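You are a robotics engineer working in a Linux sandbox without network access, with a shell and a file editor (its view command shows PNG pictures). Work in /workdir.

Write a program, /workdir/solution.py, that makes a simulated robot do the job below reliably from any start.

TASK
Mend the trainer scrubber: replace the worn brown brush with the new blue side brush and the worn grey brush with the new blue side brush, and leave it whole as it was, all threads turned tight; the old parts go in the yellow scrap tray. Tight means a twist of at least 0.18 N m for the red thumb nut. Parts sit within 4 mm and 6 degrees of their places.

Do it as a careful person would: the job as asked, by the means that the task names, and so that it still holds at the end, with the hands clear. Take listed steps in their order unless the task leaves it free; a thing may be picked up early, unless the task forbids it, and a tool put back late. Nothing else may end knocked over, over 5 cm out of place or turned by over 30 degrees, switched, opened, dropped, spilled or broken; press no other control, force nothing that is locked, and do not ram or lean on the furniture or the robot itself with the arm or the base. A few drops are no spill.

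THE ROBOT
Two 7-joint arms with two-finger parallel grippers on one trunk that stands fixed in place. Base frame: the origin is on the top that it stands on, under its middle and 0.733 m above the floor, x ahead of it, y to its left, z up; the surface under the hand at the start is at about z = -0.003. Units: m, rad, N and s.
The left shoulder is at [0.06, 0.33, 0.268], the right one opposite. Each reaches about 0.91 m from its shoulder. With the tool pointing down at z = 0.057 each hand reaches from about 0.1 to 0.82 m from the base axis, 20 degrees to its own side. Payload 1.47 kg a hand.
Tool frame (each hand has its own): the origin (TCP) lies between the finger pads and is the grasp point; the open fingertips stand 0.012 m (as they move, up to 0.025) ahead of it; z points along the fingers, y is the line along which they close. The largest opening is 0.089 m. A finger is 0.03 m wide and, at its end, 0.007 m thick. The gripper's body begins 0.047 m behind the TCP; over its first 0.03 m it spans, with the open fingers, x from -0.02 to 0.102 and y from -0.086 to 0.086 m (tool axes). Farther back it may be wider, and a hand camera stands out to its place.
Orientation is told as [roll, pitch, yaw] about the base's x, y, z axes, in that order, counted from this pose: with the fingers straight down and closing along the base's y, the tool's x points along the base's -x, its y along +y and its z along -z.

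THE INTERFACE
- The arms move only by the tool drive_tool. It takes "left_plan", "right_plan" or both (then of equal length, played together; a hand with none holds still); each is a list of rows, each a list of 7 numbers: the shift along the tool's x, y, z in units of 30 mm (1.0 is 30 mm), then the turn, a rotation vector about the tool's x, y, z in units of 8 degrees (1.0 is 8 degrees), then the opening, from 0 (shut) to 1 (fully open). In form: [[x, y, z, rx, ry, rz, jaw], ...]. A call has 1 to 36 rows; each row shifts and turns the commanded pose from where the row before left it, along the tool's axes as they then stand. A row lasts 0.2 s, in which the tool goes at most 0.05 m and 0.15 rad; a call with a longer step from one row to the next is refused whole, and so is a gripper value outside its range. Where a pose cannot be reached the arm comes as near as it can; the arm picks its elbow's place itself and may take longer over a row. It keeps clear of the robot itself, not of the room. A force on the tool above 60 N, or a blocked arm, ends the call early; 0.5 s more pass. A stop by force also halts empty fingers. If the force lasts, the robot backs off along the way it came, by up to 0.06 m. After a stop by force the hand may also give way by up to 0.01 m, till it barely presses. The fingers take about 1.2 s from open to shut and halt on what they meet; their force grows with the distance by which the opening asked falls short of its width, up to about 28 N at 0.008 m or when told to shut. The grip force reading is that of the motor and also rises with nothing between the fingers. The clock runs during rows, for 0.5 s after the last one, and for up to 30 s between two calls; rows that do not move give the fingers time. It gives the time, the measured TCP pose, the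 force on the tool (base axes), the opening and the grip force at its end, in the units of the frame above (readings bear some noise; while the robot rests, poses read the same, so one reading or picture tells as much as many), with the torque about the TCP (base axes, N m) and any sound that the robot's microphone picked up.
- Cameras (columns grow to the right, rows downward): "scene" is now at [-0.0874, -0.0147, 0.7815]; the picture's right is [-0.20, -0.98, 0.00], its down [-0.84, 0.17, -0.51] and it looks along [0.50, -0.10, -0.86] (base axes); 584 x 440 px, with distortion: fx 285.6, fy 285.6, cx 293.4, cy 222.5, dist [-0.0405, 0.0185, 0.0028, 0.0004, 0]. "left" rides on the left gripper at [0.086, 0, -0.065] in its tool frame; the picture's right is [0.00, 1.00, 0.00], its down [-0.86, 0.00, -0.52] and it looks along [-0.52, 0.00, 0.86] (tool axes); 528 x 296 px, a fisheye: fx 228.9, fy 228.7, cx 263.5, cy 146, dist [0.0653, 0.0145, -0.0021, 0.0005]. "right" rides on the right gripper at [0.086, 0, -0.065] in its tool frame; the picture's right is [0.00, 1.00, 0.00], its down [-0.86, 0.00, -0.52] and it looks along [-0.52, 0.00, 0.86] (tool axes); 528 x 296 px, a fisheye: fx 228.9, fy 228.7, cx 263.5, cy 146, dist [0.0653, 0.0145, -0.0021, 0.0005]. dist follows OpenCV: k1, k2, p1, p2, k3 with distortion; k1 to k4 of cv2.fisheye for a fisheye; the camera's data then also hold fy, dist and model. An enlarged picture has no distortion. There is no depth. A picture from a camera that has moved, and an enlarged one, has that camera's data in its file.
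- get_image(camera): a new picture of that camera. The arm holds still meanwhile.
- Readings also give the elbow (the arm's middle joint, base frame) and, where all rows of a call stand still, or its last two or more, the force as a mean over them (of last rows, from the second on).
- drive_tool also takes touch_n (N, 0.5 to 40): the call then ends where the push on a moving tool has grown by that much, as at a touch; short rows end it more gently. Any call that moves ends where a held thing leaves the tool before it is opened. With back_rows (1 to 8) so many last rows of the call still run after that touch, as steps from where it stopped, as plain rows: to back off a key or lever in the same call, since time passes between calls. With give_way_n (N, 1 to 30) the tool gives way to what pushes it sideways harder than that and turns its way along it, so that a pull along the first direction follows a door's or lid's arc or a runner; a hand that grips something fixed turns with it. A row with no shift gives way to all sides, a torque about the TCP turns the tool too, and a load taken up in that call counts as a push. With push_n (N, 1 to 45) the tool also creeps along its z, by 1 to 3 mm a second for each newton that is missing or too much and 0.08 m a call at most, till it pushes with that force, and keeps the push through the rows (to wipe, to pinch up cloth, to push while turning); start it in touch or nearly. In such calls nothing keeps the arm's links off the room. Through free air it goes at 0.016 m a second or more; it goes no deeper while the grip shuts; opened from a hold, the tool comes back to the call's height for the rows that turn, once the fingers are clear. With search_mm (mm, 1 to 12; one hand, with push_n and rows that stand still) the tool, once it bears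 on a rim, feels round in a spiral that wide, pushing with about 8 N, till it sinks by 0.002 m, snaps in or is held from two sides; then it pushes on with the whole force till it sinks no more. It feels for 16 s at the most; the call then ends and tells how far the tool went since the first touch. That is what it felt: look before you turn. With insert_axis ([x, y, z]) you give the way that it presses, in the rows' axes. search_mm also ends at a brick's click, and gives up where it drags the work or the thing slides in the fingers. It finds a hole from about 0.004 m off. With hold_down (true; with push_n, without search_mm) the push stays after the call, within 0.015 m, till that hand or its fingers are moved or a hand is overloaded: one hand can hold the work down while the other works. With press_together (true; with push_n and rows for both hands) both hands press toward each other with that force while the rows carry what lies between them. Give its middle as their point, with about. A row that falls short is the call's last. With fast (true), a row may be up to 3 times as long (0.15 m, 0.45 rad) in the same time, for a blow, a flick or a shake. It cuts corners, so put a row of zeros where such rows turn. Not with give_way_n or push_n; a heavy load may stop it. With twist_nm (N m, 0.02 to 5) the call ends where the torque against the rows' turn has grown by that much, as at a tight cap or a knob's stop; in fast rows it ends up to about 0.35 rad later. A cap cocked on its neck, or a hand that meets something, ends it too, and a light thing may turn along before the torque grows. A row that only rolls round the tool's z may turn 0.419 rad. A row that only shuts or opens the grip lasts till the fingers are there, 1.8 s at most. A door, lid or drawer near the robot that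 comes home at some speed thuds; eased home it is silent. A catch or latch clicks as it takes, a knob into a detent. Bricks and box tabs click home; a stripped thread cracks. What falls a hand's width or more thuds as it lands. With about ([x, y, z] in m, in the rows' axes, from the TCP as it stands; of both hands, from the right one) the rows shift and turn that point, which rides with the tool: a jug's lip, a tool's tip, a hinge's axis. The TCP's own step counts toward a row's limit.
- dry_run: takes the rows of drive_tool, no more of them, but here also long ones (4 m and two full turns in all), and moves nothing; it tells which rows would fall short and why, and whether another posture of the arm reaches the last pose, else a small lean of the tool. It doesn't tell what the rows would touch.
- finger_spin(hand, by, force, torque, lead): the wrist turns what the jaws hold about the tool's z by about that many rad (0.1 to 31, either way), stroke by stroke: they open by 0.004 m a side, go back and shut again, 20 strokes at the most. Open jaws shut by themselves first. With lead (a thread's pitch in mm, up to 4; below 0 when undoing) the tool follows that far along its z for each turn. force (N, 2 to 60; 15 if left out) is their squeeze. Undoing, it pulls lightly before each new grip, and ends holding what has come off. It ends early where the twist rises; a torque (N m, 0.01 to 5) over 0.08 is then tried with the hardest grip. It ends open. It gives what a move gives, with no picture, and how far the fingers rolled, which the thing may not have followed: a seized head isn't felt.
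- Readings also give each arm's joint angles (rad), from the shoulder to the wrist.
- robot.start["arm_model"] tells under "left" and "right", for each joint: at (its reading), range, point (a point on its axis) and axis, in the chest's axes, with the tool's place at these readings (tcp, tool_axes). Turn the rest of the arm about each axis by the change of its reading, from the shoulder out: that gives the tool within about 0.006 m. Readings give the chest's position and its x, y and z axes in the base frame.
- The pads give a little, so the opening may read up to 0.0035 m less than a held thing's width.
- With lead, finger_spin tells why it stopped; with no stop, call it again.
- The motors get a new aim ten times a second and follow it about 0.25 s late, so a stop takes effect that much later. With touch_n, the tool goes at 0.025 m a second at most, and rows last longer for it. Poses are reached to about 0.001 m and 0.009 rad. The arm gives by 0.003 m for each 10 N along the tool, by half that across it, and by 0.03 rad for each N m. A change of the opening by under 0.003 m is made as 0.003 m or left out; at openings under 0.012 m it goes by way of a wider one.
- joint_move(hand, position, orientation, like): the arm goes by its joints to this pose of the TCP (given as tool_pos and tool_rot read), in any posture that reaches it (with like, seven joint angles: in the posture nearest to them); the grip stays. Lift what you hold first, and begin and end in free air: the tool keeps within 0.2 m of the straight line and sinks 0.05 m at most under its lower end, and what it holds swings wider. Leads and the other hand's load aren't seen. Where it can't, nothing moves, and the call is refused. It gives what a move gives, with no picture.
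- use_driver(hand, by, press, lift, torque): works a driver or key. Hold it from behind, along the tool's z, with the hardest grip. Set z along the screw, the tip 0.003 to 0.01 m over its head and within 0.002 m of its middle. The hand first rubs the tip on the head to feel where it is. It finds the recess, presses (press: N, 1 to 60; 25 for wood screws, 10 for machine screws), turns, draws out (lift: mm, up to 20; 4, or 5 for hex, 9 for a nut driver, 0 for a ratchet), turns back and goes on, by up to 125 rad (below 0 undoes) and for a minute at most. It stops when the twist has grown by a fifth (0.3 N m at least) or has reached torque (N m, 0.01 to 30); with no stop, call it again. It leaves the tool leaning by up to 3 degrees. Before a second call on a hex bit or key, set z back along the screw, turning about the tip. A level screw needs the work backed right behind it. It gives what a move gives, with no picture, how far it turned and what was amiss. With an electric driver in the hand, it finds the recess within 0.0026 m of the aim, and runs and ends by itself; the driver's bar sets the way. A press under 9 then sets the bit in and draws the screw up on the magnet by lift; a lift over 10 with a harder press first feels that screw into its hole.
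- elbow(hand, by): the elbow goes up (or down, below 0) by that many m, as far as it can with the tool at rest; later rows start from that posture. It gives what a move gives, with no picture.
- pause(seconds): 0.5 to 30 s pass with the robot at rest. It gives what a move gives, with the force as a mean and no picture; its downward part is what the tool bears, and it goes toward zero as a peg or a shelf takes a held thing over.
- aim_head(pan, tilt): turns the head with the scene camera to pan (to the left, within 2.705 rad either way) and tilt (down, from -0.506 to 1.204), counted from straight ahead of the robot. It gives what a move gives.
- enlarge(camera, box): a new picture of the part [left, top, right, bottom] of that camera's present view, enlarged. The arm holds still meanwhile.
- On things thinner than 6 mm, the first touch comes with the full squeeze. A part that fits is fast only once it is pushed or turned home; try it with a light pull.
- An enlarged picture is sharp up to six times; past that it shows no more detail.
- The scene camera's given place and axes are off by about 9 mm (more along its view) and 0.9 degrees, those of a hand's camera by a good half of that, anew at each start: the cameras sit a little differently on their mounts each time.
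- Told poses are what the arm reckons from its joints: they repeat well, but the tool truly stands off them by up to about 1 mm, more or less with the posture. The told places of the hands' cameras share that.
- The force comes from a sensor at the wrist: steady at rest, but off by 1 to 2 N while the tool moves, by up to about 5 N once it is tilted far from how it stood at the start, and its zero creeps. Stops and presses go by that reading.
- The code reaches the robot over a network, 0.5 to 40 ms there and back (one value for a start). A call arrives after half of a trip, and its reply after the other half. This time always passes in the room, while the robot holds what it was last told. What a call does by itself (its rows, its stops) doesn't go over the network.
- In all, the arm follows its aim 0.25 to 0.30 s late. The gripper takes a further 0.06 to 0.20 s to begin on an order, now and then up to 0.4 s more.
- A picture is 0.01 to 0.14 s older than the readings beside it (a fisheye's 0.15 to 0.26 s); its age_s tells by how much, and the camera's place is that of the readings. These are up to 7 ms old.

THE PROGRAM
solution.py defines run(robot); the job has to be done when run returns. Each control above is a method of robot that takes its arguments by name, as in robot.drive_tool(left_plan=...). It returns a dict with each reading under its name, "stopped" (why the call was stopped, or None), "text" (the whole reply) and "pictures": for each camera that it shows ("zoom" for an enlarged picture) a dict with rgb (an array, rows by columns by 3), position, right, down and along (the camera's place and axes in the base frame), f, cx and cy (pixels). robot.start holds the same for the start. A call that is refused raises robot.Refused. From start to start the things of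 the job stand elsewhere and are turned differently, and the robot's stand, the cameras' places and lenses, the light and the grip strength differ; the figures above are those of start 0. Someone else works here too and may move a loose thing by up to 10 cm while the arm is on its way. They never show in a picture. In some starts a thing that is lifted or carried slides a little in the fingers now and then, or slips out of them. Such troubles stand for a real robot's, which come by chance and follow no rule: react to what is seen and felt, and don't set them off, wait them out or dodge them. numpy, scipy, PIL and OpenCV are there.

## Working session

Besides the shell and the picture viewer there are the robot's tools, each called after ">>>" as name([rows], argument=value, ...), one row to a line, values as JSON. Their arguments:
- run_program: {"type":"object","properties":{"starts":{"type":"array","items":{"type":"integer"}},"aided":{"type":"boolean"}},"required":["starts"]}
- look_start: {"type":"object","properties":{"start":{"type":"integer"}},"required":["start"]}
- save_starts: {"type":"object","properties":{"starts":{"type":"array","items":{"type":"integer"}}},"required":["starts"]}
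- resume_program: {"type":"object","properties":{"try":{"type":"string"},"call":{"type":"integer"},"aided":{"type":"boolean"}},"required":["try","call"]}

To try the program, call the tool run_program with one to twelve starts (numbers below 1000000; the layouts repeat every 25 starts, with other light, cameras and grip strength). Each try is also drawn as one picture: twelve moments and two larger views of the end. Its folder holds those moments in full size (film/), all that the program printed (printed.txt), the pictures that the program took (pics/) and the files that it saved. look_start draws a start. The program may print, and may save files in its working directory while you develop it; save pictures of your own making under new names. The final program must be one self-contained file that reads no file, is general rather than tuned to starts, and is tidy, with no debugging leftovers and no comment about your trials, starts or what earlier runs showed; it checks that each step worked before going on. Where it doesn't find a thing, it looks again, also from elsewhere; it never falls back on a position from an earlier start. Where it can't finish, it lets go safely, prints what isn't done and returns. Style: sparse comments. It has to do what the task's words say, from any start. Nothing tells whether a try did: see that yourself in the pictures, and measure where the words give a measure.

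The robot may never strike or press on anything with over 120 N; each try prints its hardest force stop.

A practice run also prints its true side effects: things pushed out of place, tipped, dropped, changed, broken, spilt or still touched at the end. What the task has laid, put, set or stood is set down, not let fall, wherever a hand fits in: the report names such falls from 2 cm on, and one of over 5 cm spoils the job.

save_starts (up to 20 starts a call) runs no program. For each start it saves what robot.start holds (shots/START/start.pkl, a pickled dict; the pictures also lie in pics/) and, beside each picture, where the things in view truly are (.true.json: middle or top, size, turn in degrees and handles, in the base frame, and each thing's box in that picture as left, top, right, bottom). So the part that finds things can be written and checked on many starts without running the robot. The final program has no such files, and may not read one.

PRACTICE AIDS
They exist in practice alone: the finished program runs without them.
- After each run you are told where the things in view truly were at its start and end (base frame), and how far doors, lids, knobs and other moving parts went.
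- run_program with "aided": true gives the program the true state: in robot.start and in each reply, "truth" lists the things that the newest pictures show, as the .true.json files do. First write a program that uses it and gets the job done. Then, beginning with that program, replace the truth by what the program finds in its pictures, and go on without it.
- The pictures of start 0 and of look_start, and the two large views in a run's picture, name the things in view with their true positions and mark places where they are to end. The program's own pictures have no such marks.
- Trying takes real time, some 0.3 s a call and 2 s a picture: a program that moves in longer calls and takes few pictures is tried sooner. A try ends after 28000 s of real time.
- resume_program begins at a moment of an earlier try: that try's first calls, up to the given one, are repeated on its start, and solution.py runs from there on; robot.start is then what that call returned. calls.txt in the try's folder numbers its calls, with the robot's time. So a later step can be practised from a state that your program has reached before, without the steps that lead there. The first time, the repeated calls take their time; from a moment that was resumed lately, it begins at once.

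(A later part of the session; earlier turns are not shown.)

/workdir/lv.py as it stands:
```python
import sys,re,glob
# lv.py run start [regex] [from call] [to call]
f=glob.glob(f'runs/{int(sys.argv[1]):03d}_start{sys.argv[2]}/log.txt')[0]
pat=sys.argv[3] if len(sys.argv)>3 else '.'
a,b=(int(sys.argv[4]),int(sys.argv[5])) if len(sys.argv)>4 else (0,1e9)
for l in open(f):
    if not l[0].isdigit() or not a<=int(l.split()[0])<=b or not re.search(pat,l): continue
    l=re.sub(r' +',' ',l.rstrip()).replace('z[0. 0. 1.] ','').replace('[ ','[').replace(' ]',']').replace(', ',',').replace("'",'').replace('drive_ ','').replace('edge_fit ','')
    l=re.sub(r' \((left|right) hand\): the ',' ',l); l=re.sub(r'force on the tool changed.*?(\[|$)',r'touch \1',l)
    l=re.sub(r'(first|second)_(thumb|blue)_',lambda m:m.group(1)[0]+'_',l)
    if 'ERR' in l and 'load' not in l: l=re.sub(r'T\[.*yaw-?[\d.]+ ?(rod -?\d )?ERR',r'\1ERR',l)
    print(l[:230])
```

View /workdir/pics/m.png

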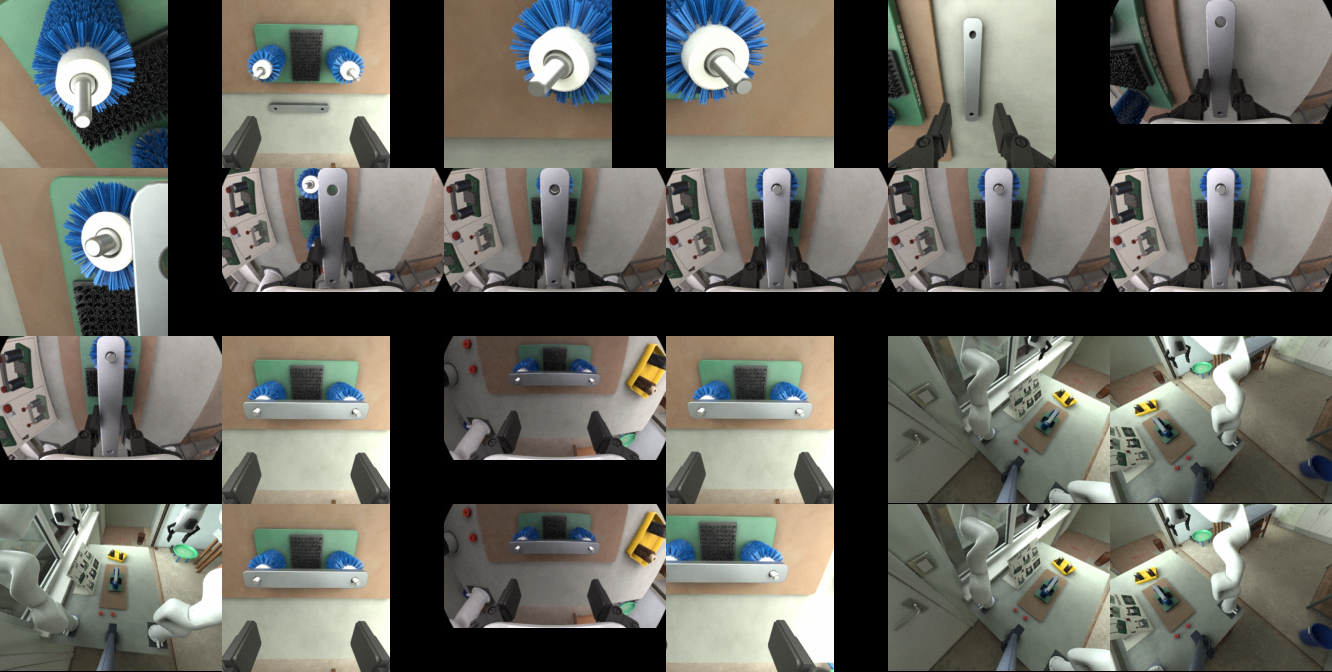

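```bash
cd /workdir && sed -n '/^class View/,/def project/p;/^class Camera/,/def calibrate/p' src/30_view.py; python - <<'EOF'
import json,glob
for n in (532,536,542,548,552,556,560):
    d=json.load(open(f'runs/052_start266/pics/{n}_left.json')); print(n,d['position'],d['along'])
from PIL import Image
im=Image.new('RGB',(4*300,740))
for i,n in enumerate((532,536,542,560)):
    im.paste(Image.open(f'runs/052_start266/pics/{n}_left.png').crop((204,0,324,296)).resize((300,740),Image.LANCZOS),(i*300,0))
im.save('pics/m.png')
EOF
python lv.py 53 266 . | grep -A28 'slide_on.*0\.14' | grep -E 'measure_load =|touch_n|push_n' | cut -c1-170 | head -8
```

```text
class View:
    """A picture with its camera; mount is the camera's correction in its own axes."""

    def __init__(self, picture, mount=np.eye(4), gain=np.ones(3)):
        self.rgb, self.gain = np.ascontiguousarray(picture["rgb"], np.uint8), gain
        axes = np.column_stack([picture[k] for k in ("right", "down", "along")])
        self.told = pose(picture["position"], rot(rotvec(axes)))
        self.T = self.told @ mount
        self.f = np.array([picture["f"], picture.get("fy", picture["f"])])
        self.c = np.array([picture["cx"], picture["cy"]])
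        self.model, self.k = picture.get("model"), picture.get("dist")
        self.size = np.array(self.rgb.shape[1::-1])
        self.hidden = np.zeros(self.rgb.shape[:2], np.uint8)

    @property
    def eye(self):
        return self.T[:3, 3]

    def distort(self, p):
        if self.model is None:
            return p
        k, r2 = self.k, np.sum(p * p, -1, keepdims=True)
        if self.model == "fisheye":
            return p * (1 + r2 * (k[0] + r2 * (k[1] + r2 * (k[2] + r2 * k[3]))))
        tangent = np.array([k[3], k[2]])
        return p * (1 + r2 * (k[0] + r2 * (k[1] + r2 * k[4])) + 2 * (p @ tangent)[..., None]) + r2 * tangent

    def project(self, points):
class Camera:
    def __init__(self, link, name, arm=None):
        self.link, self.name, self.arm = link, name, arm
        self.mount = np.eye(4)
        self.picture = link.state["pictures"][name]
        self.balance(self.picture)
        if arm:
            self.on_tool = inv(arm.pose) @ View(self.picture).told

    def balance(self, picture):
        """Takes the commonest hue, that of the grey table and walls, for neutral."""
        rgb = cv2.blur(np.asarray(picture["rgb"], np.float32), (5, 5))[::3, ::3].reshape(-1, 3)
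        rgb = np.log(rgb[(rgb.min(1) > 35) & (rgb.max(1) < 240)])
        chroma = rgb - rgb.mean(1, keepdims=True)
        cast = np.median(chroma, 0)
        for _ in range(8):
            cast = np.average(chroma, 0, np.exp(-(norm(chroma - cast) / 0.07) ** 2) + 1e-9)
        self.gain = np.exp(-cast)

    def expect(self, T=None):
        """The camera's geometry as it stands, or with the tool at T."""
        view = View(self.picture, self.mount, self.gain)
        if self.arm:
            view.T = (self.arm.pose if T is None else T) @ self.on_tool @ self.mount
        return view

    def wide(self):
        self.link.settle()
        self.picture = self.link("get_image", camera=self.name)["pictures"][self.name]
        return View(self.picture, self.mount, self.gain)

    def zoom(self, point, radius):
        self.link.settle()
        view = self.expect()
        half = np.minimum(max(radius * view.scale(point), 24), view.size / 2)
        centre = np.clip(view.project(point), half, view.size - half)
        box = np.r_[centre - half, centre + half].round().astype(int).tolist()
        return View(self.link("enlarge", camera=self.name, box=box)["pictures"]["zoom"], self.mount, self.gain)

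    def calibrate(self, sights, leeway):
532 [0.5565, -0.1437, 0.1141] [-0.516, -0.0104, -0.8566]
536 [0.5745, -0.0193, 0.278] [-0.5179, -0.0135, -0.8553]
542 [0.5741, 0.0161, 0.2505] [-0.52, -0.0161, -0.854]
548 [0.574, 0.0165, 0.2318] [-0.5194, -0.014, -0.8545]
552 [0.5739, 0.0164, 0.2315] [-0.5181, -0.0141, -0.8553]
556 [0.5739, 0.0164, 0.2315] [-0.5178, -0.0143, -0.8554]
560 [0.5737, 0.0162, 0.2312] [-0.5176, -0.0144, -0.8555]
468 697s < measure_load = True T[-0.0008 -0.0003 0.0185] z[0.001 0. -1.] yaw0.1ERR bar [-0.8 0.2 -0.8] yaw -0.5 tilt 0/0.2
472 702s . r {touch_n: 4} [0.4873,0.0135,0.1793] F [0.6,0.7,-2.0] T [-0.03,0.13,-0.05] w 0.026 j [0.724,0.848] [hardest press of base,trunk or arm so far: 70 N]
473 703s . r {touch_n: 11} [0.4874,0.0138,0.1669] F [0.7,0.3,-2.1] T [-0.05,0.13,-0.03] w 0.026 j [0.716,0.857] [hardest press of base,trunk or arm so far: 70 N]
474 705s . r {touch_n: 7} [0.4877,0.0142,0.1584] F [0.4,-0.4,0.7] T [-0.08,0.32,0.02] w 0.026 j [0.707,0.862] row 8 touch [hardest press of base,trunk or arm so far: 70 N
486 722s . r {touch_n: 8} [0.1673,0.0099,0.0818] F [0.7,0.1,-0.5] T [-0.04,0.13,-0.02] w 0.0515 j [1.37,-0.555] [hardest press of base,trunk or arm so far: 70 N]
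491 727s . r {touch_n: 4} [0.1668,0.0086,0.0263] F [0.3,0.0,-0.3] T [-0.03,0.07,-0.02] w 0.0515 j [1.026,0.136] [hardest press of base,trunk or arm so far: 70 N]
493 730s . r {touch_n: 10} [0.1675,0.0092,0.0521] F [0.5,0.2,-0.6] T [-0.06,0.11,-0.02] w 0.0312 j [1.15,-0.131] [hardest press of base,trunk or arm so far: 70 N]
495 731s < measure_load = True T[-0.0002 -0.0005 0.0181] z[0.008 -0.001 -1.] yaw-180.0ERR nut [-0.1 -1. -0.2] yaw 108.1 tilt 0/0.5
```

View /workdir/pics/m.png

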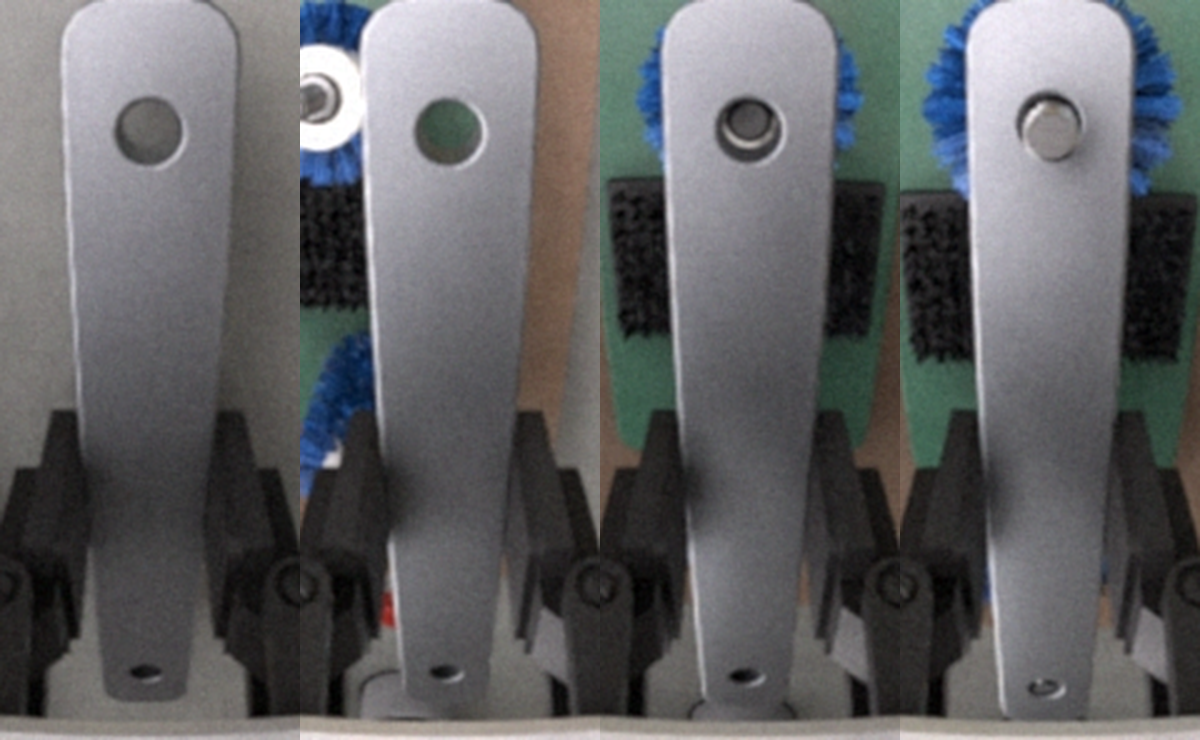

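```bash
cd /workdir; ls src; wc -l src/*.py; grep -n 'hardest press' runs/053_start266/log.txt | head -5; for f in runs/04[3-9]_*/log.txt runs/05*/log.txt; do n=$(grep -c 'hardest press' $f); [ $n -gt 0 ] && echo $f $n $(grep -o 'hardest press[^N]*N' $f | sort -u | tr '\n' ';'); done
```

```text
10_geom.py
20_arm.py
30_view.py
35_stereo.py
40_colour.py
45_edges.py
50_world.py
60_lookout.py
70_handler.py
80_job.py
   136 src/10_geom.py
   197 src/20_arm.py
   135 src/30_view.py
    43 src/35_stereo.py
   130 src/40_colour.py
   211 src/45_edges.py
   251 src/50_world.py
   450 src/60_lookout.py
   371 src/70_handler.py
   187 src/80_job.py
  2111 total
434:405 618s     . drive_ l {'touch_n': 3.5} [0.8824, 0.0953, 0.1094] F [-0.8, 0.3, -0.8] T [0.02, -0.03, 0.02] w 0.0497 j [0.284, -0.899] row 12 (left hand): the arm was blocked (forearm on something outside) ['the left forearm leant on something, up to 71 N', 'hardest press of base, trunk or arm so far: 70 N']
466:426 642s     . drive_ r {'touch_n': 4} [0.3172, 0.0341, 0.0997] F [0.5, 0.3, -0.3] T [-0.06, 0.11, -0.01] w 0.084 j [0.944, -1.105]  ['hardest press of base, trunk or arm so far: 70 N']
468:428 645s      . drive_ r {'touch_n': 10} [0.3174, 0.0335, 0.1256] F [0.6, 0.3, -1.7] T [-0.07, 0.12, -0.02] w 0.0559 j [0.983, -1.182]  ['hardest press of base, trunk or arm so far: 70 N']
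481:438 657s    . drive_ r {'touch_n': 4} [0.5585, 0.0151, 0.2407] F [0.9, 0.2, -1.6] T [-0.04, 0.16, -0.01] w 0.0559 j [0.721, 0.274]  ['hardest press of base, trunk or arm so far: 70 N']
482:439 664s    . drive_ r {'touch_n': 11} [0.5588, 0.0154, 0.1248] F [0.7, 0.5, -1.4] T [-0.06, 0.14, -0.01] w 0.0559 j [0.689, 0.339]  ['hardest press of base, trunk or arm so far: 70 N']
runs/053_start266/log.txt 46 hardest press of base, trunk or arm so far: 70 N;
```

```bash
cd /workdir; cat src/70*.py
```

```text
# ---------------------------------------------------------------- carrying things

HOVER = {"nut": 0.055, "bar": 0.09, "new": 0.08, "worn": 0.08}


def opening(thing):
    return 2 * thing.radius + (0.009 if thing.cramped else 0.028 if thing.is_brush else 0.02)


def grips(thing, straight=False):
    """(cost, tool pose in the part's axes) for each way to hold the part."""
    def leaning(height, degrees, back=0.0):
        return pose(UP * height, rot([0, np.radians(degrees), 0]) @ DOWN) @ pose(-UP * back)

    leans = [0] if straight else [0, *np.ravel(np.outer([15, 30, 40, 50, 60] + [8, 22] * thing.cramped, [1, -1]))]
    if not thing.is_brush:
        # The lower corners of the fingertips stay just above the part's underside.
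        angles, back = np.radians(leans), tip_ahead(2 * thing.radius) - 0.012
        heights = 0.002 + 0.015 * np.abs(np.sin(angles)) + 0.012 * np.cos(angles) - thing.height / 2
        along = (0, 0.04, -0.04) if thing.kind == "bar" and thing.cramped and not straight else (0,)
        return [(0.3 * (lean != 0) + abs(lean) / 100 + 6 * abs(x), pose([x, 0, 0]) @ leaning(height, lean, back))
                for x in along for lean, height in zip(leans, heights)]
    if thing.upright:
        return [(0, leaning(0.037, 0))] + [(0.1 + abs(degrees) / 150, leaning(0.032, degrees)) for degrees in leans[1:]]
    return [(abs(degrees - 45) / 150 + 4 * abs(height), leaning(height, side * degrees, 0.004 + 0.01 * thing.cramped))
            for degrees in (45, 55, 35, 70, 90, 110, 130) for side in (1, -1)
            for height in (0.01, 0.026, -0.026)[:2 + thing.cramped] if not straight]


class Handler(Lookout):
    """Picks parts up and sets them down."""

    def free_spots(self, thing, lying=False):
        """Poses on clear patches of the board or the table, and their costs."""
        grid = np.stack(np.meshgrid(np.arange(-0.36, 0.37, 0.02), np.arange(-0.36, 0.37, 0.02), 0), -1).reshape(-1, 3)
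        spots = apply(self.base.T, grid)
        spots[:, 2] = self.level(spots) + (thing.radius if lying else thing.height / 2)
        if lying:
            turns = rot_z(np.linspace(-1.2, 1.2, 5)) @ rot([0, -np.pi / 2, 0])
        else:
            turns = self.base.T[:3, :3] @ rot_z(np.arange(4 if thing is self.bar else 1) * np.pi / 4)
        poses = pose(spots[:, None], turns).reshape(-1, 4, 4)
        balls = apply(poses, thing.balls()[:, :3])
        room = self.distance(balls, [thing]).min(1) - thing.radius
        if thing.kind == "nut" and self.bar.rod:
            for T in self.free_spots(self.bar)[0][:1]:
                room = np.minimum(room, box_distance(balls[:, 0], T, BAR) - thing.radius)
        for point in self.bumps:
            room = np.minimum(room, norm((balls - point)[..., :2]).min(1) - thing.radius - 0.03)
        clear = (room > 0.03) & (box_distance(poses[:, :3, 3], self.tray.T, TRAY * [1, 1, 9]) > 0)
        poses, balls, room = poses[clear], balls[clear], room[clear]
        rim = np.vstack([ring(thing.radius + 0.01, 0, 12), ring(0.008, 0, 4)])
        patch = (balls[:, :, None] + rim).reshape(-1, balls.shape[1] * len(rim), 3)
        patch[..., 2] = self.level(patch)
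        # The table surely spans whatever stands on it.
        standing = [apply(self.board.T, rounded_rect(BOARD, 0.01, 0)), apply(self.tray.T, BODY["tray"])]
        sides = ConvexHull(np.vstack(standing + [arm.kin.shoulder for arm in self.arms])[:, :2]).equations
        beyond = (balls[..., :2] @ sides[:, :2].T + sides[:, 2]).max((1, 2)) + thing.radius
        stretch = np.array([norm((poses[:, :3, 3] - arm.kin.shoulder)[:, :2]) for arm in self.arms])
        cost = (0.6 * norm(poses[:, :2, 3] - self.base.at[:2]) + 5 * np.maximum(0.07 - room, 0)
                + np.maximum(np.abs(stretch - 0.46) - 0.14, 0).sum(0) + 2 * np.maximum(beyond, 0)
                + 4 * np.clip(np.min([roughness(view, patch) for view in self.overviews], 0) - 0.05, 0, 0.2))
        usable, chosen = np.flatnonzero((beyond < 0.12) & (np.ptp(patch[..., 2], axis=1) == 0)), []
        for i in usable[np.argsort(cost[usable])]:
            if len(chosen) < 24 and all(np.abs(poses[i] - poses[k]).max() > 0.045 for k in chosen):
                chosen.append(i)
        return poses[chosen], cost[chosen]

    def tray_spots(self, brush):
        spots = np.array([*itertools.product((0, -0.022, 0.022), (-0.055, 0.055, -0.015, 0.015)),
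                          *itertools.product((-0.03, 0.03), (-0.06, 0.06, -0.04, 0.04))])
        poses = self.tray.T @ pose([(x, y, 0.004 + (BRUSH_H - TRAY[2]) / 2) for x, y in spots])
        points, by_the_wall = poses[:, :3, 3], np.abs(spots[:, 0]) > 0.025
        room = np.min([self.distance(points + UP * rise, [brush, self.tray]) for rise in (0, 0.05, 0.1)], 0)
        free = room > brush.radius + (0.004 if brush.cramped else 0.012)
        cost = np.abs(spots) @ [5, -6] + 0.3 * by_the_wall - 0.3 * norm((points - self.base.at)[:, :2])
        # In a partly covered tray the first brush takes a corner, to leave room for the second.
        if not free.all() and not any(self.in_tray(other) for other in self.worn if other is not brush):
            cost -= 1.5 * by_the_wall
        return poses[free], cost[free] - cost[free].min(initial=np.inf)

    def in_tray(self, thing):
        where = apply(inv(self.tray.T), thing.at)
        return bool(np.all(np.abs(where[:2]) < TRAY[:2] / 2 - 0.015) and where[2] < 0.045)

    def clearing(self, thing, T):
        """How far the part must rise from there to be free."""
        foot = T[2, 3] - thing.height / 2
        if self.rod_through(thing, T):
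            return self.base.at[2] + STUD_Z + 0.015 - foot
        return 0.06 if self.tray.distance(T[:3, 3]) < 0.075 else 0.025

    def reach_for(self, arm, thing, grip, places):
        """The best of the places for the part held that way: its worth and the tool's pose."""
        targets, cost = places
        if not len(targets):
            return -np.inf, None
        spins = pose(R=rot_z(np.linspace(0, 2 * np.pi, 2 if thing is self.bar else 24, endpoint=False)))
        poses = targets[:, None] @ spins @ grip
        rise = np.broadcast_to([[self.clearing(thing, T)] for T in targets], poses.shape[:2])
        rod = self.rod_through(thing, targets[0])
        ignore = [t for t in self.things if t is thing or rod and (t.rod == rod or t is self.bar and t.rod)]
        merit = self.merit(arm, poses, opening(thing), ignore=ignore)
        for way in poses @ pose(-UP * HOVER[thing.kind]), shifted(poses, rise[..., None] * UP):
            ok = merit > 0
            if ok.any():
                merit[ok] = np.minimum(merit[ok], self.merit(arm, way[ok], opening(thing), ignore=ignore))
        outward = unit((poses[..., :3, 3] - arm.kin.shoulder) * [1, 1, 0])
        ease = 0.03 * np.sum(poses[..., :3, 0] * outward, -1) - 0.03 - 0.8 * np.abs(poses[..., 2, 1])
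        if thing is self.bar and rod and arm.load:
            ease -= [0, 0.5]  # It goes back the way round that it was.
        worth = np.where(merit > 0, merit + ease - np.reshape(cost, (-1, 1)), -np.inf)
        return worth.max(), poses.reshape(-1, 4, 4)[worth.argmax()]

    def plan(self, thing, places, straight=False):
        """The arm, grip and tool pose with which the part is best taken to one of the places."""
        best, best_worth = None, -np.inf
        for (cost, grip), arm in itertools.product(grips(thing, straight), self.arms):
            if 1 - cost < best_worth:
                continue
            taking, grasp = self.reach_for(arm, thing, grip, (thing.T[None], 0))
            if taking - cost > best_worth:
                placing = self.reach_for(arm, thing, grip, places)[0]
                worth = min(taking, placing) - cost - 0.05 * self.is_parked(arm)
                if worth > best_worth:
                    best, best_worth = (arm, grip, grasp), worth
        return best

    def stages(self, thing, onward, straight, lying):
        """The free spots from which the part could be taken on to those places."""
        (poses, cost), here, good = self.free_spots(thing, lying), thing.T, []
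        for thing.T in poses:
            good.append(self.plan(thing, onward, straight) is not None)
        thing.T = here
        return poses[good], cost[good]

    def fetch(self, thing, places, for_rod=False):
        """Picks the part up so that it can go to the places; if need be, it is first set down elsewhere."""
        for _ in range(12):
            if not thing.is_brush and thing.T[2, 2] < 0.6:
                self.tip_over(thing)
                continue
            goals = places(thing)
            plan = direct = self.plan(thing, goals, for_rod)
            for straight, lying in (for_rod, False), (False, not thing.upright):
                if not plan:
                    goals = self.stages(thing, goals, straight, lying)
                    plan = self.plan(thing, goals)
            if not plan and not thing.cramped:
                thing.cramped = True
                continue
            if not plan:
                self.shunned.clear()
                raise Trouble(f"no hand gets at the {thing.name}")
            arm = plan[0]
            with contextlib.suppress(NoWay):
                if direct and (for_rod or thing.rod) and self.inspector is not arm:
                    self.inspect(arm)
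                else:
                    self.pick_up(thing, *plan)
            if arm.load and direct:
                return arm
            if arm.load:
                self.set_aside(arm, goals)
        raise Trouble(f"the {thing.name} could not be picked up")

    def tip_over(self, thing):
        """Takes a flat part that stands on its edge by its faces, and leans it until it sinks onto one."""
        self.search(thing)
        if thing.T[2, 2] > 0.6:
            return
        foot, options = np.r_[thing.at[:2], self.level(apply(thing.T, thing.balls()[:, :3])).mean()], []
        back = pose(-UP * 0.06)
        for arm, way, spin in itertools.product(self.arms, (1, -1), (1, -1)):
            fall = way * unit(thing.T[:3, 2] * [1, 1, 0])
            grasp = pose(foot + UP * (1.2 * thing.radius + tip_ahead(thing.height)),
                         rot_z(np.arctan2(fall[1], fall[0]) + spin * np.pi / 2) @ DOWN)
            leant = pose(foot + UP * 0.018, rot(0.75 * np.cross(UP, fall))) @ pose(-foot) @ grasp
            merit = self.merit(arm, np.array([grasp @ back, grasp, leant, leant @ back]), 0.03, ignore=[thing]).min()
            beside = apply(thing.T, thing.balls()[:, :3]) + fall * 0.022
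            room = min(self.distance(beside, [thing]).min(), self.headroom(beside).min())
            options.append((merit * np.clip(room / 0.012, 0.1, 1), arm, grasp, leant))
        worth, arm, grasp, leant = max(options, key=lambda option: option[0])
        if worth <= 0:
            raise Trouble(f"no hand gets at the {thing.name}")
        arm.jaw, thing.lost_at = 0.048, thing.at
        self.travel(arm, grasp @ back)
        if not arm.move(grasp, 0.005, touch_n=4):
            arm.set_jaw(0)
            if abs(arm.width - thing.height) < 0.005 and not arm.shift(UP * 0.018, 0.004, touch_n=6):
                if not arm.move(leant, 0.004, touch_n=8):
                    arm.shift(-UP * 0.02, 0.002, touch_n=3)
            arm.set_jaw(arm.width + 0.008)
        arm.move(arm.aim @ back, 0.008)
        self.search(thing)

    def pick_up(self, thing, arm, grip, grasp):
        """Leaves the hand empty if the part has moved so that the grasp must be planned anew."""
        planned, hover = thing.T, pose(-UP * HOVER[thing.kind])
        held = inv(grasp) @ planned if thing is self.bar else inv(grip)
        arm.jaw = opening(thing)
        self.travel(arm, grasp @ hover)
        if not self.measure(arm, thing):
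            return self.search(thing)
        axis = 0 if thing is self.bar else 2
        was, now = planned[:3, axis], thing.T[:3, axis]
        if not thing.is_brush:
            now = now * np.sign(now @ was)
        if norm(thing.at - planned[:3, 3]) > 0.012 or angle_between(was, now) > 0.15:
            return
        grasp = pose(thing.at, swing(was, now)) @ pose(-planned[:3, 3]) @ grasp
        arm.home_in(grasp @ pose(-UP * 0.6 * HOVER[thing.kind]))
        if arm.move(grasp, 0.005, touch_n=4) and norm((arm.pose - grasp)[:3, 3]) > 0.004:
            self.shunned += [(arm, T) for T in grasp @ pose(R=rot_z([0, np.pi])) if not thing.rod]
            self.note_bump(thing.at)
            raise Trouble(f"the hand met something on its way down to the {thing.name}")
        arm.set_jaw(0)
        self.check_grip(arm, thing)
        arm.load = thing, held
        self.lift(arm)

    def lift(self, arm):
        thing = arm.load[0]
        if thing.rod:
            self.inspector = None
        goal = thing.at[2] + self.clearing(thing, thing.T)
        for _ in range(4):
            rise = goal - (arm.pose @ arm.load[1])[2, 3]
            if rise < 0.006:
                thing.rod = 0
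                return
            arm.shift(UP * rise, 0.005, touch_n=10)
            self.measure_load(arm)
        raise Trouble(f"the {thing.name} is caught on something")

    def levelled(self, arm, target):
        """The tool's pose, near its present one, that has the held part in the target's place."""
        thing, held = arm.load
        R = (arm.pose @ held)[:3, :3]
        R = swing(R[:, 2], target[:3, 2]) @ R
        if thing is self.bar:
            R = swing(R[:, 0], target[:3, 0] * np.sign(R[:, 0] @ target[:3, 0])) @ R
        return pose(target[:3, 3], R) @ inv(held)

    def carry(self, arm, places, height):
        """Brings the held part over the best place that there is a way to; gives that place."""
        thing, held = arm.load
        for _ in range(12):
            worth, tool = self.reach_for(arm, thing, inv(held), places)
            if worth == -np.inf:
                break
            with contextlib.suppress(NoWay):
                self.travel(arm, shifted(tool, UP * height))
                return tool @ held
        raise NoWay(f"the {arm.name} hand finds no place for the {thing.name}")

    def set_aside(self, arm, *preferred):
        thing = arm.load[0]
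        for places in itertools.chain(preferred, (self.free_spots(thing, lying) for lying in (False, True))):
            with contextlib.suppress(NoWay):
                return self.set_down(arm, self.carry(arm, places, 0.03))
        raise Trouble(f"there is no free place for the {thing.name}")

    def put_in_tray(self, arm):
        for _ in range(4):
            planned, target = self.tray.T, self.carry(arm, self.tray_spots(arm.load[0]), 0.06)
            if not self.measure_tray(arm):
                self.tray.lost_at = self.tray.at
                raise Trouble("the scrap tray is not where it was")
            if norm((self.tray.T @ inv(planned) @ target - target)[:3, 3]) < 0.012:
                return self.set_down(arm, target)
        raise Trouble("the scrap tray does not keep its place")

    def set_down(self, arm, target):
        thing = arm.load[0]
        self.measure_load(arm)
        tool = self.levelled(arm, target)
        arm.move(pose([*tool[:2, 3], arm.aim[2, 3]], tool[:3, :3]))
        near = shifted(tool, UP * 0.008)
        if not (arm.move(near, 0.004, touch_n=3.5) or arm.move(shifted(tool, -UP * 0.016), 0.002, touch_n=3.5)):
            raise Trouble(f"there is nothing to bear the {thing.name} there")
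        self.measure_load(arm)
        if (arm.pose @ arm.load[1])[2, 3] > target[2, 3] + 0.25 * thing.height + 0.003:
            self.note_bump(target[:3, 3])
            raise Trouble(f"something is in the way of the {thing.name}")
        self.let_go(arm, target)

    def let_go(self, arm, T):
        """Opens, draws back, and looks how the part has come to stand."""
        thing = arm.load[0]
        thing.cramped = False
        arm.set_jaw(arm.width + 0.005)
        arm.set_jaw(opening(thing) - 0.004)
        arm.load, thing.T, thing.rod = None, T, self.rod_through(thing, T)
        arm.move(arm.aim @ pose(-UP * HOVER[thing.kind]), 0.015)
        if not self.measure(arm, thing):
            self.search(thing)

    def slide_on(self, arm, rod, seat):
        """Lowers the held part over the stud until it rests at the seat."""
        def short():
            return (arm.pose @ arm.load[1])[2, 3] - seat[2, 3]

        thing, held = arm.load
        worth, tool = self.reach_for(arm, thing, inv(held), (seat[None], 0))
        if worth == -np.inf:
            raise Trouble(f"this hand cannot bring the {thing.name} to its place")
        rise = UP * self.clearing(thing, seat)
        seen = max(self.rods, key=lambda r: self.rods[r].at @ tool[:3, 0]) if thing is self.bar else rod
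        offsets = [(0, 0.035), (0, -0.035)] if thing is self.bar else [(-0.055, 0), (-0.03, 0.05), (-0.03, -0.05)]
        beside = shifted(tool, rise) @ pose([(x, y, -0.01) for x, y in offsets])
        self.travel(arm, beside[np.argmax(self.merit(arm, beside, arm.width))])
        self.inspector = None
        seat = shifted(seat, (self.sight_stud(arm, seen) - self.rods[seen].at) * (0.5 if thing is self.bar else 0.8))
        self.measure_load(arm)
        arm.home_in(shifted(self.levelled(arm, seat), rise - UP * 0.005), 0.0003)
        # Once it is over the stud, a part may rub on its way down.
        legs = [(max(rise[2] - 0.023, 0.008), 0.003, 4), (0.008, 0.004, 11),
                (-0.01, 0.002, 4 if thing in self.nuts else 7)]
        for attempt in range(5):
            for gap, step, force in legs:
                drop = short() - gap
                if drop > 0.0015 and arm.shift(-UP * drop, step, touch_n=force):
                    break
            else:
                raise Trouble(f"the {thing.name} found no seat")
            if short() > 0.001:
                self.measure_load(arm)
            if short() < (0.002 if thing in self.nuts else 0.006):
                self.check_grip(arm, thing)
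                return pose([*(arm.pose @ arm.load[1])[:2, 3], seat[2, 3]], seat[:3, :3])
            foot = seat[2, 3] + short() - thing.height / 2 - self.base.at[2]
            on_rim = any(-0.002 < foot - rim < 0.005 for rim in (STUD_Z, SHOULDER_Z))
            arm.follow([arm.aim] * 5, push_n=6, **({"search_mm": 4} if attempt and on_rim else {}))
        raise Trouble(f"the {thing.name} does not go over the stud")

    def recover(self):
        """Frees the hands after a step has gone wrong."""
        self.inspector = None
        for arm in self.arms:
            if self.is_parked(arm) and not arm.load:
                continue
            self.link("pause", seconds=1.5)
            arm.aim = arm.pose
            if arm.load and (arm.width < 2 * arm.load[0].radius - 0.012 or not self.back_out(arm)):
                arm.load[0].lost_at, arm.load = (arm.pose @ arm.load[1])[:3, 3], None
            if arm.load:
                arm.load[0].rod = 0
                self.set_aside(arm)
            else:
                arm.set_jaw(max(arm.jaw, arm.width + 0.01))
                self.back_out(arm)

    def unload_here(self, arm):
        arm.shift(UP * (self.table - arm.aim[2, 3]), 0.004, touch_n=3.5)
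        arm.set_jaw(opening(arm.load[0]))
        arm.load[0].T, arm.load = arm.pose @ arm.load[1], None
        self.back_out(arm)

    def back_out(self, arm):
        """Raises the hand until it is clear; tells whether nothing held it back."""
        for _ in range(10):
            higher = shifted(arm.aim, UP * 0.02)
            _, spare, room = self.judge(arm, np.array([arm.aim, higher]), arm.width, arm.load, on_the_way=True)
            if room[0] > 0.015 or spare[1] < 0.004:
                break
            if arm.move(higher, 0.003, touch_n=6):
                return False
        return True
```

```bash
cd /workdir; python lv.py 53 266 . 385 425 | cut -c1-260 | head -70
```

```text
385 577s < stud_edges = (T[0.5584 0.0162 0.0872] yaw1.2,0.5621)
385 577s < inspect = View ERR base [-0.5 0.3 1.2] yaw 0.5 tilt 0/0.0
385 577s > pick_up worn_grey_brush left T[0. 0. 0.032] z[-0.766 0. -0.643] yaw180.0 T[0.5585 0.0162 0.1132] z[-0.365 -0.673 -0.643] yaw-118.5
385 577s > travel left T[0.5877 0.0701 0.1647] z[-0.365 -0.673 -0.643] yaw-118.5
386 585s !! WALLGAP left 0.015 [-0.204 0.714 0.513]
386 585s > measure left worn_grey_brush
388 586s < hub_edges = (T[0.5593 0.0162 0.0814] z[0.001 0.003 1.] yaw1.5,0.6606)
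388 586s < measure = True rod 1 ERR worn [0.3 0.2 1.4] yaw 0.5 tilt 0/0.2
392 591s . l {touch_n: 4} [0.5593,0.0163,0.1136] F [-0.6,-0.5,-0.4] T [0.01,-0.05,0.04] w 0.078 j [0.532,-2.063]
393 593s > lift left
394 599s . l {touch_n: 10} [0.5588,0.0162,0.2583] F [-0.5,-0.1,-1.7] T [-0.02,-0.04,0.04] w 0.0497 j [0.583,-1.881]
394 599s > measure_load left
396 600s < hub_edges = (T[0.5586 0.0164 0.2256] z[-0.006 -0.011 1.] yaw61.6,0.7709)
396 600s < hub_edges = (T[0.5584 0.0162 0.2255] z[-0.003 -0.007 1.] yaw61.6,0.7742)
396 600s < measure_load = True T[-0.0247 0.0004 0.0211] z[0.771 0. -0.637] yaw180.0ERR worn [-0.4 0.4 0.6] yaw 60.6 tilt 0/0.8
396 600s < fetch = left
396 600s > put_in_tray left
396 600s > carry left (arr(6,4,4),[0. 0.2455 0.1157 0.3615 0.1042 0.3495]) 0.06
396 600s > travel left T[0.8757 0.09 0.1478] z[0.628 -0.447 -0.637] yaw-35.4
398 608s . l {touch_n: 8} [0.8752,0.0909,0.1491] F [-0.8,-0.2,-0.6] T [0.07,0.0,0.08] w 0.0497 j [0.244,-0.843]
399 609s < carry = T[0.8759 0.0893 0.0552] z[-0. -0. 1.] yaw144.6
401 610s < measure_tray left = True
401 610s > set_down left T[0.8759 0.0893 0.0552] z[-0. -0. 1.] yaw144.6
401 610s > measure_load left
402 610s < hub_edges = (T[0.8765 0.0894 0.1147] z[-0.006 -0.001 1.] yaw144.6,0.765)
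402 610s < hub_edges = (T[0.8769 0.0895 0.1117] z[-0.003 -0.003 1.] yaw144.6,0.6607)
402 610s < measure_load = True T[-0.025 0.0007 0.0212] z[0.768 0. -0.64] yaw-180.0ERR worn [-0.5 0.4 0.7] yaw 60.6 tilt 1/0.4
404 614s !! LEANT [the left forearm leant on something,up to 22 N]
404 614s . l {touch_n: 3.5} [0.8772,0.0916,0.0981] F [-0.9,0.4,-0.6] T [0.01,-0.02,0.02] w 0.0497 j [0.288,-0.897] [the left forearm leant on something,up to 22 N]
405 618s !! LEANT [the left forearm leant on something,up to 71 N]
405 618s . l {touch_n: 3.5} [0.8824,0.0953,0.1094] F [-0.8,0.3,-0.8] T [0.02,-0.03,0.02] w 0.0497 j [0.284,-0.899] row 12 arm was blocked (forearm on something outside) [the left forearm leant on something,up to 71 N,hardest press
405 618s > measure_load left
406 619s !! LEANT [the left forearm leant on something,up to 15 N]
407 619s < hub_edges = (T[0.8834 0.095 0.0765] z[-0.035 -0.015 0.999] yaw144.7,0.3754)
407 619s < hub_edges = (T[0.8833 0.0942 0.0774] z[-0.036 -0.014 0.999] yaw144.7,0.7521)
407 619s < measure_load = True T[-0.0248 0.0005 0.0212] z[0.768 0. -0.641] yaw-179.8ERR worn [-0.7 0.2 0.4] yaw 60.7 tilt 2/2.2
407 619s > let_go left T[0.8759 0.0893 0.0552] z[-0. -0. 1.] yaw144.6
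408 620s !! LEANT [the left forearm leant on something,up to 13 N]
409 621s !! LEANT [the left forearm leant on something,up to 11 N]
410 623s !! LEANT [the left forearm leant on something,up to 11 N]
410 623s > measure left worn_grey_brush
412 624s < hub_edges = (T[0.8704 0.0917 0.0548] z[0.001 0.003 1.] yaw144.6,0.2384)
412 624s > stance_fit left worn_grey_brush T[0.8759 0.0893 0.0552] z[-0. -0. 1.] yaw144.6
413 624s < lying_edges = (T[0.8959 0.093 0.0283] z[0.923 -0.385 -0.007] yaw-22.7,0.5961)
413 624s < lying_edges = (T[0.8974 0.0954 0.0301] z[-0.923 0.386 -0.002] yaw157.2,0.3012)
413 624s < stance_fit = T[0.8941 0.0931 0.0304] z[0.922 -0.388 0.] yaw157.2
413 624s < measure = True rod 0 ERR worn [-0.9 0.1 1.4] yaw 90.2 tilt 90/90.0
413 624s > persist put_on s_brush 1
413 624s > put_on s_brush 1
413 624s > fetch s_brush <lambda>
413 624s > inspect right
413 624s > travel right T[0.4871 -0.0056 0.2467] z[0. 0. -1.] yaw91.6
413 624s > travel left T[0.51 0.33 0.4679] z[0. 0. -1.] yaw-0.0 0.005
417 633s < scrubber_edges = (T[0.487 0.0145 0.0127] yaw0.9,0.602)
418 633s < stud_edges = (T[0.4146 0.0127 0.0872] yaw0.9,0.5505)
419 633s < stud_edges = (T[0.5583 0.016 0.0872] yaw0.9,0.6269)
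419 633s < inspect = View ERR base [-0.6 0.3 1.2] yaw 0.3 tilt 0/0.0
419 633s > pick_up s_brush right T[0. 0. 0.037] z[0. 0. -1.] yaw180.0 T[0.3185 0.0351 0.1001] z[0.005 0.006 -1.] yaw127.2
419 633s > travel right T[0.3182 0.0346 0.1801] z[0.005 0.006 -1.] yaw127.2
420 635s > measure right s_brush
422 636s < hub_edges = (T[0.3179 0.0346 0.063] z[0.005 -0.009 1.] yaw-22.8,0.7503)
422 636s < measure = True rod 0 ERR new [-1.1 0.6 1.] yaw 150.2 tilt 0/0.6
```

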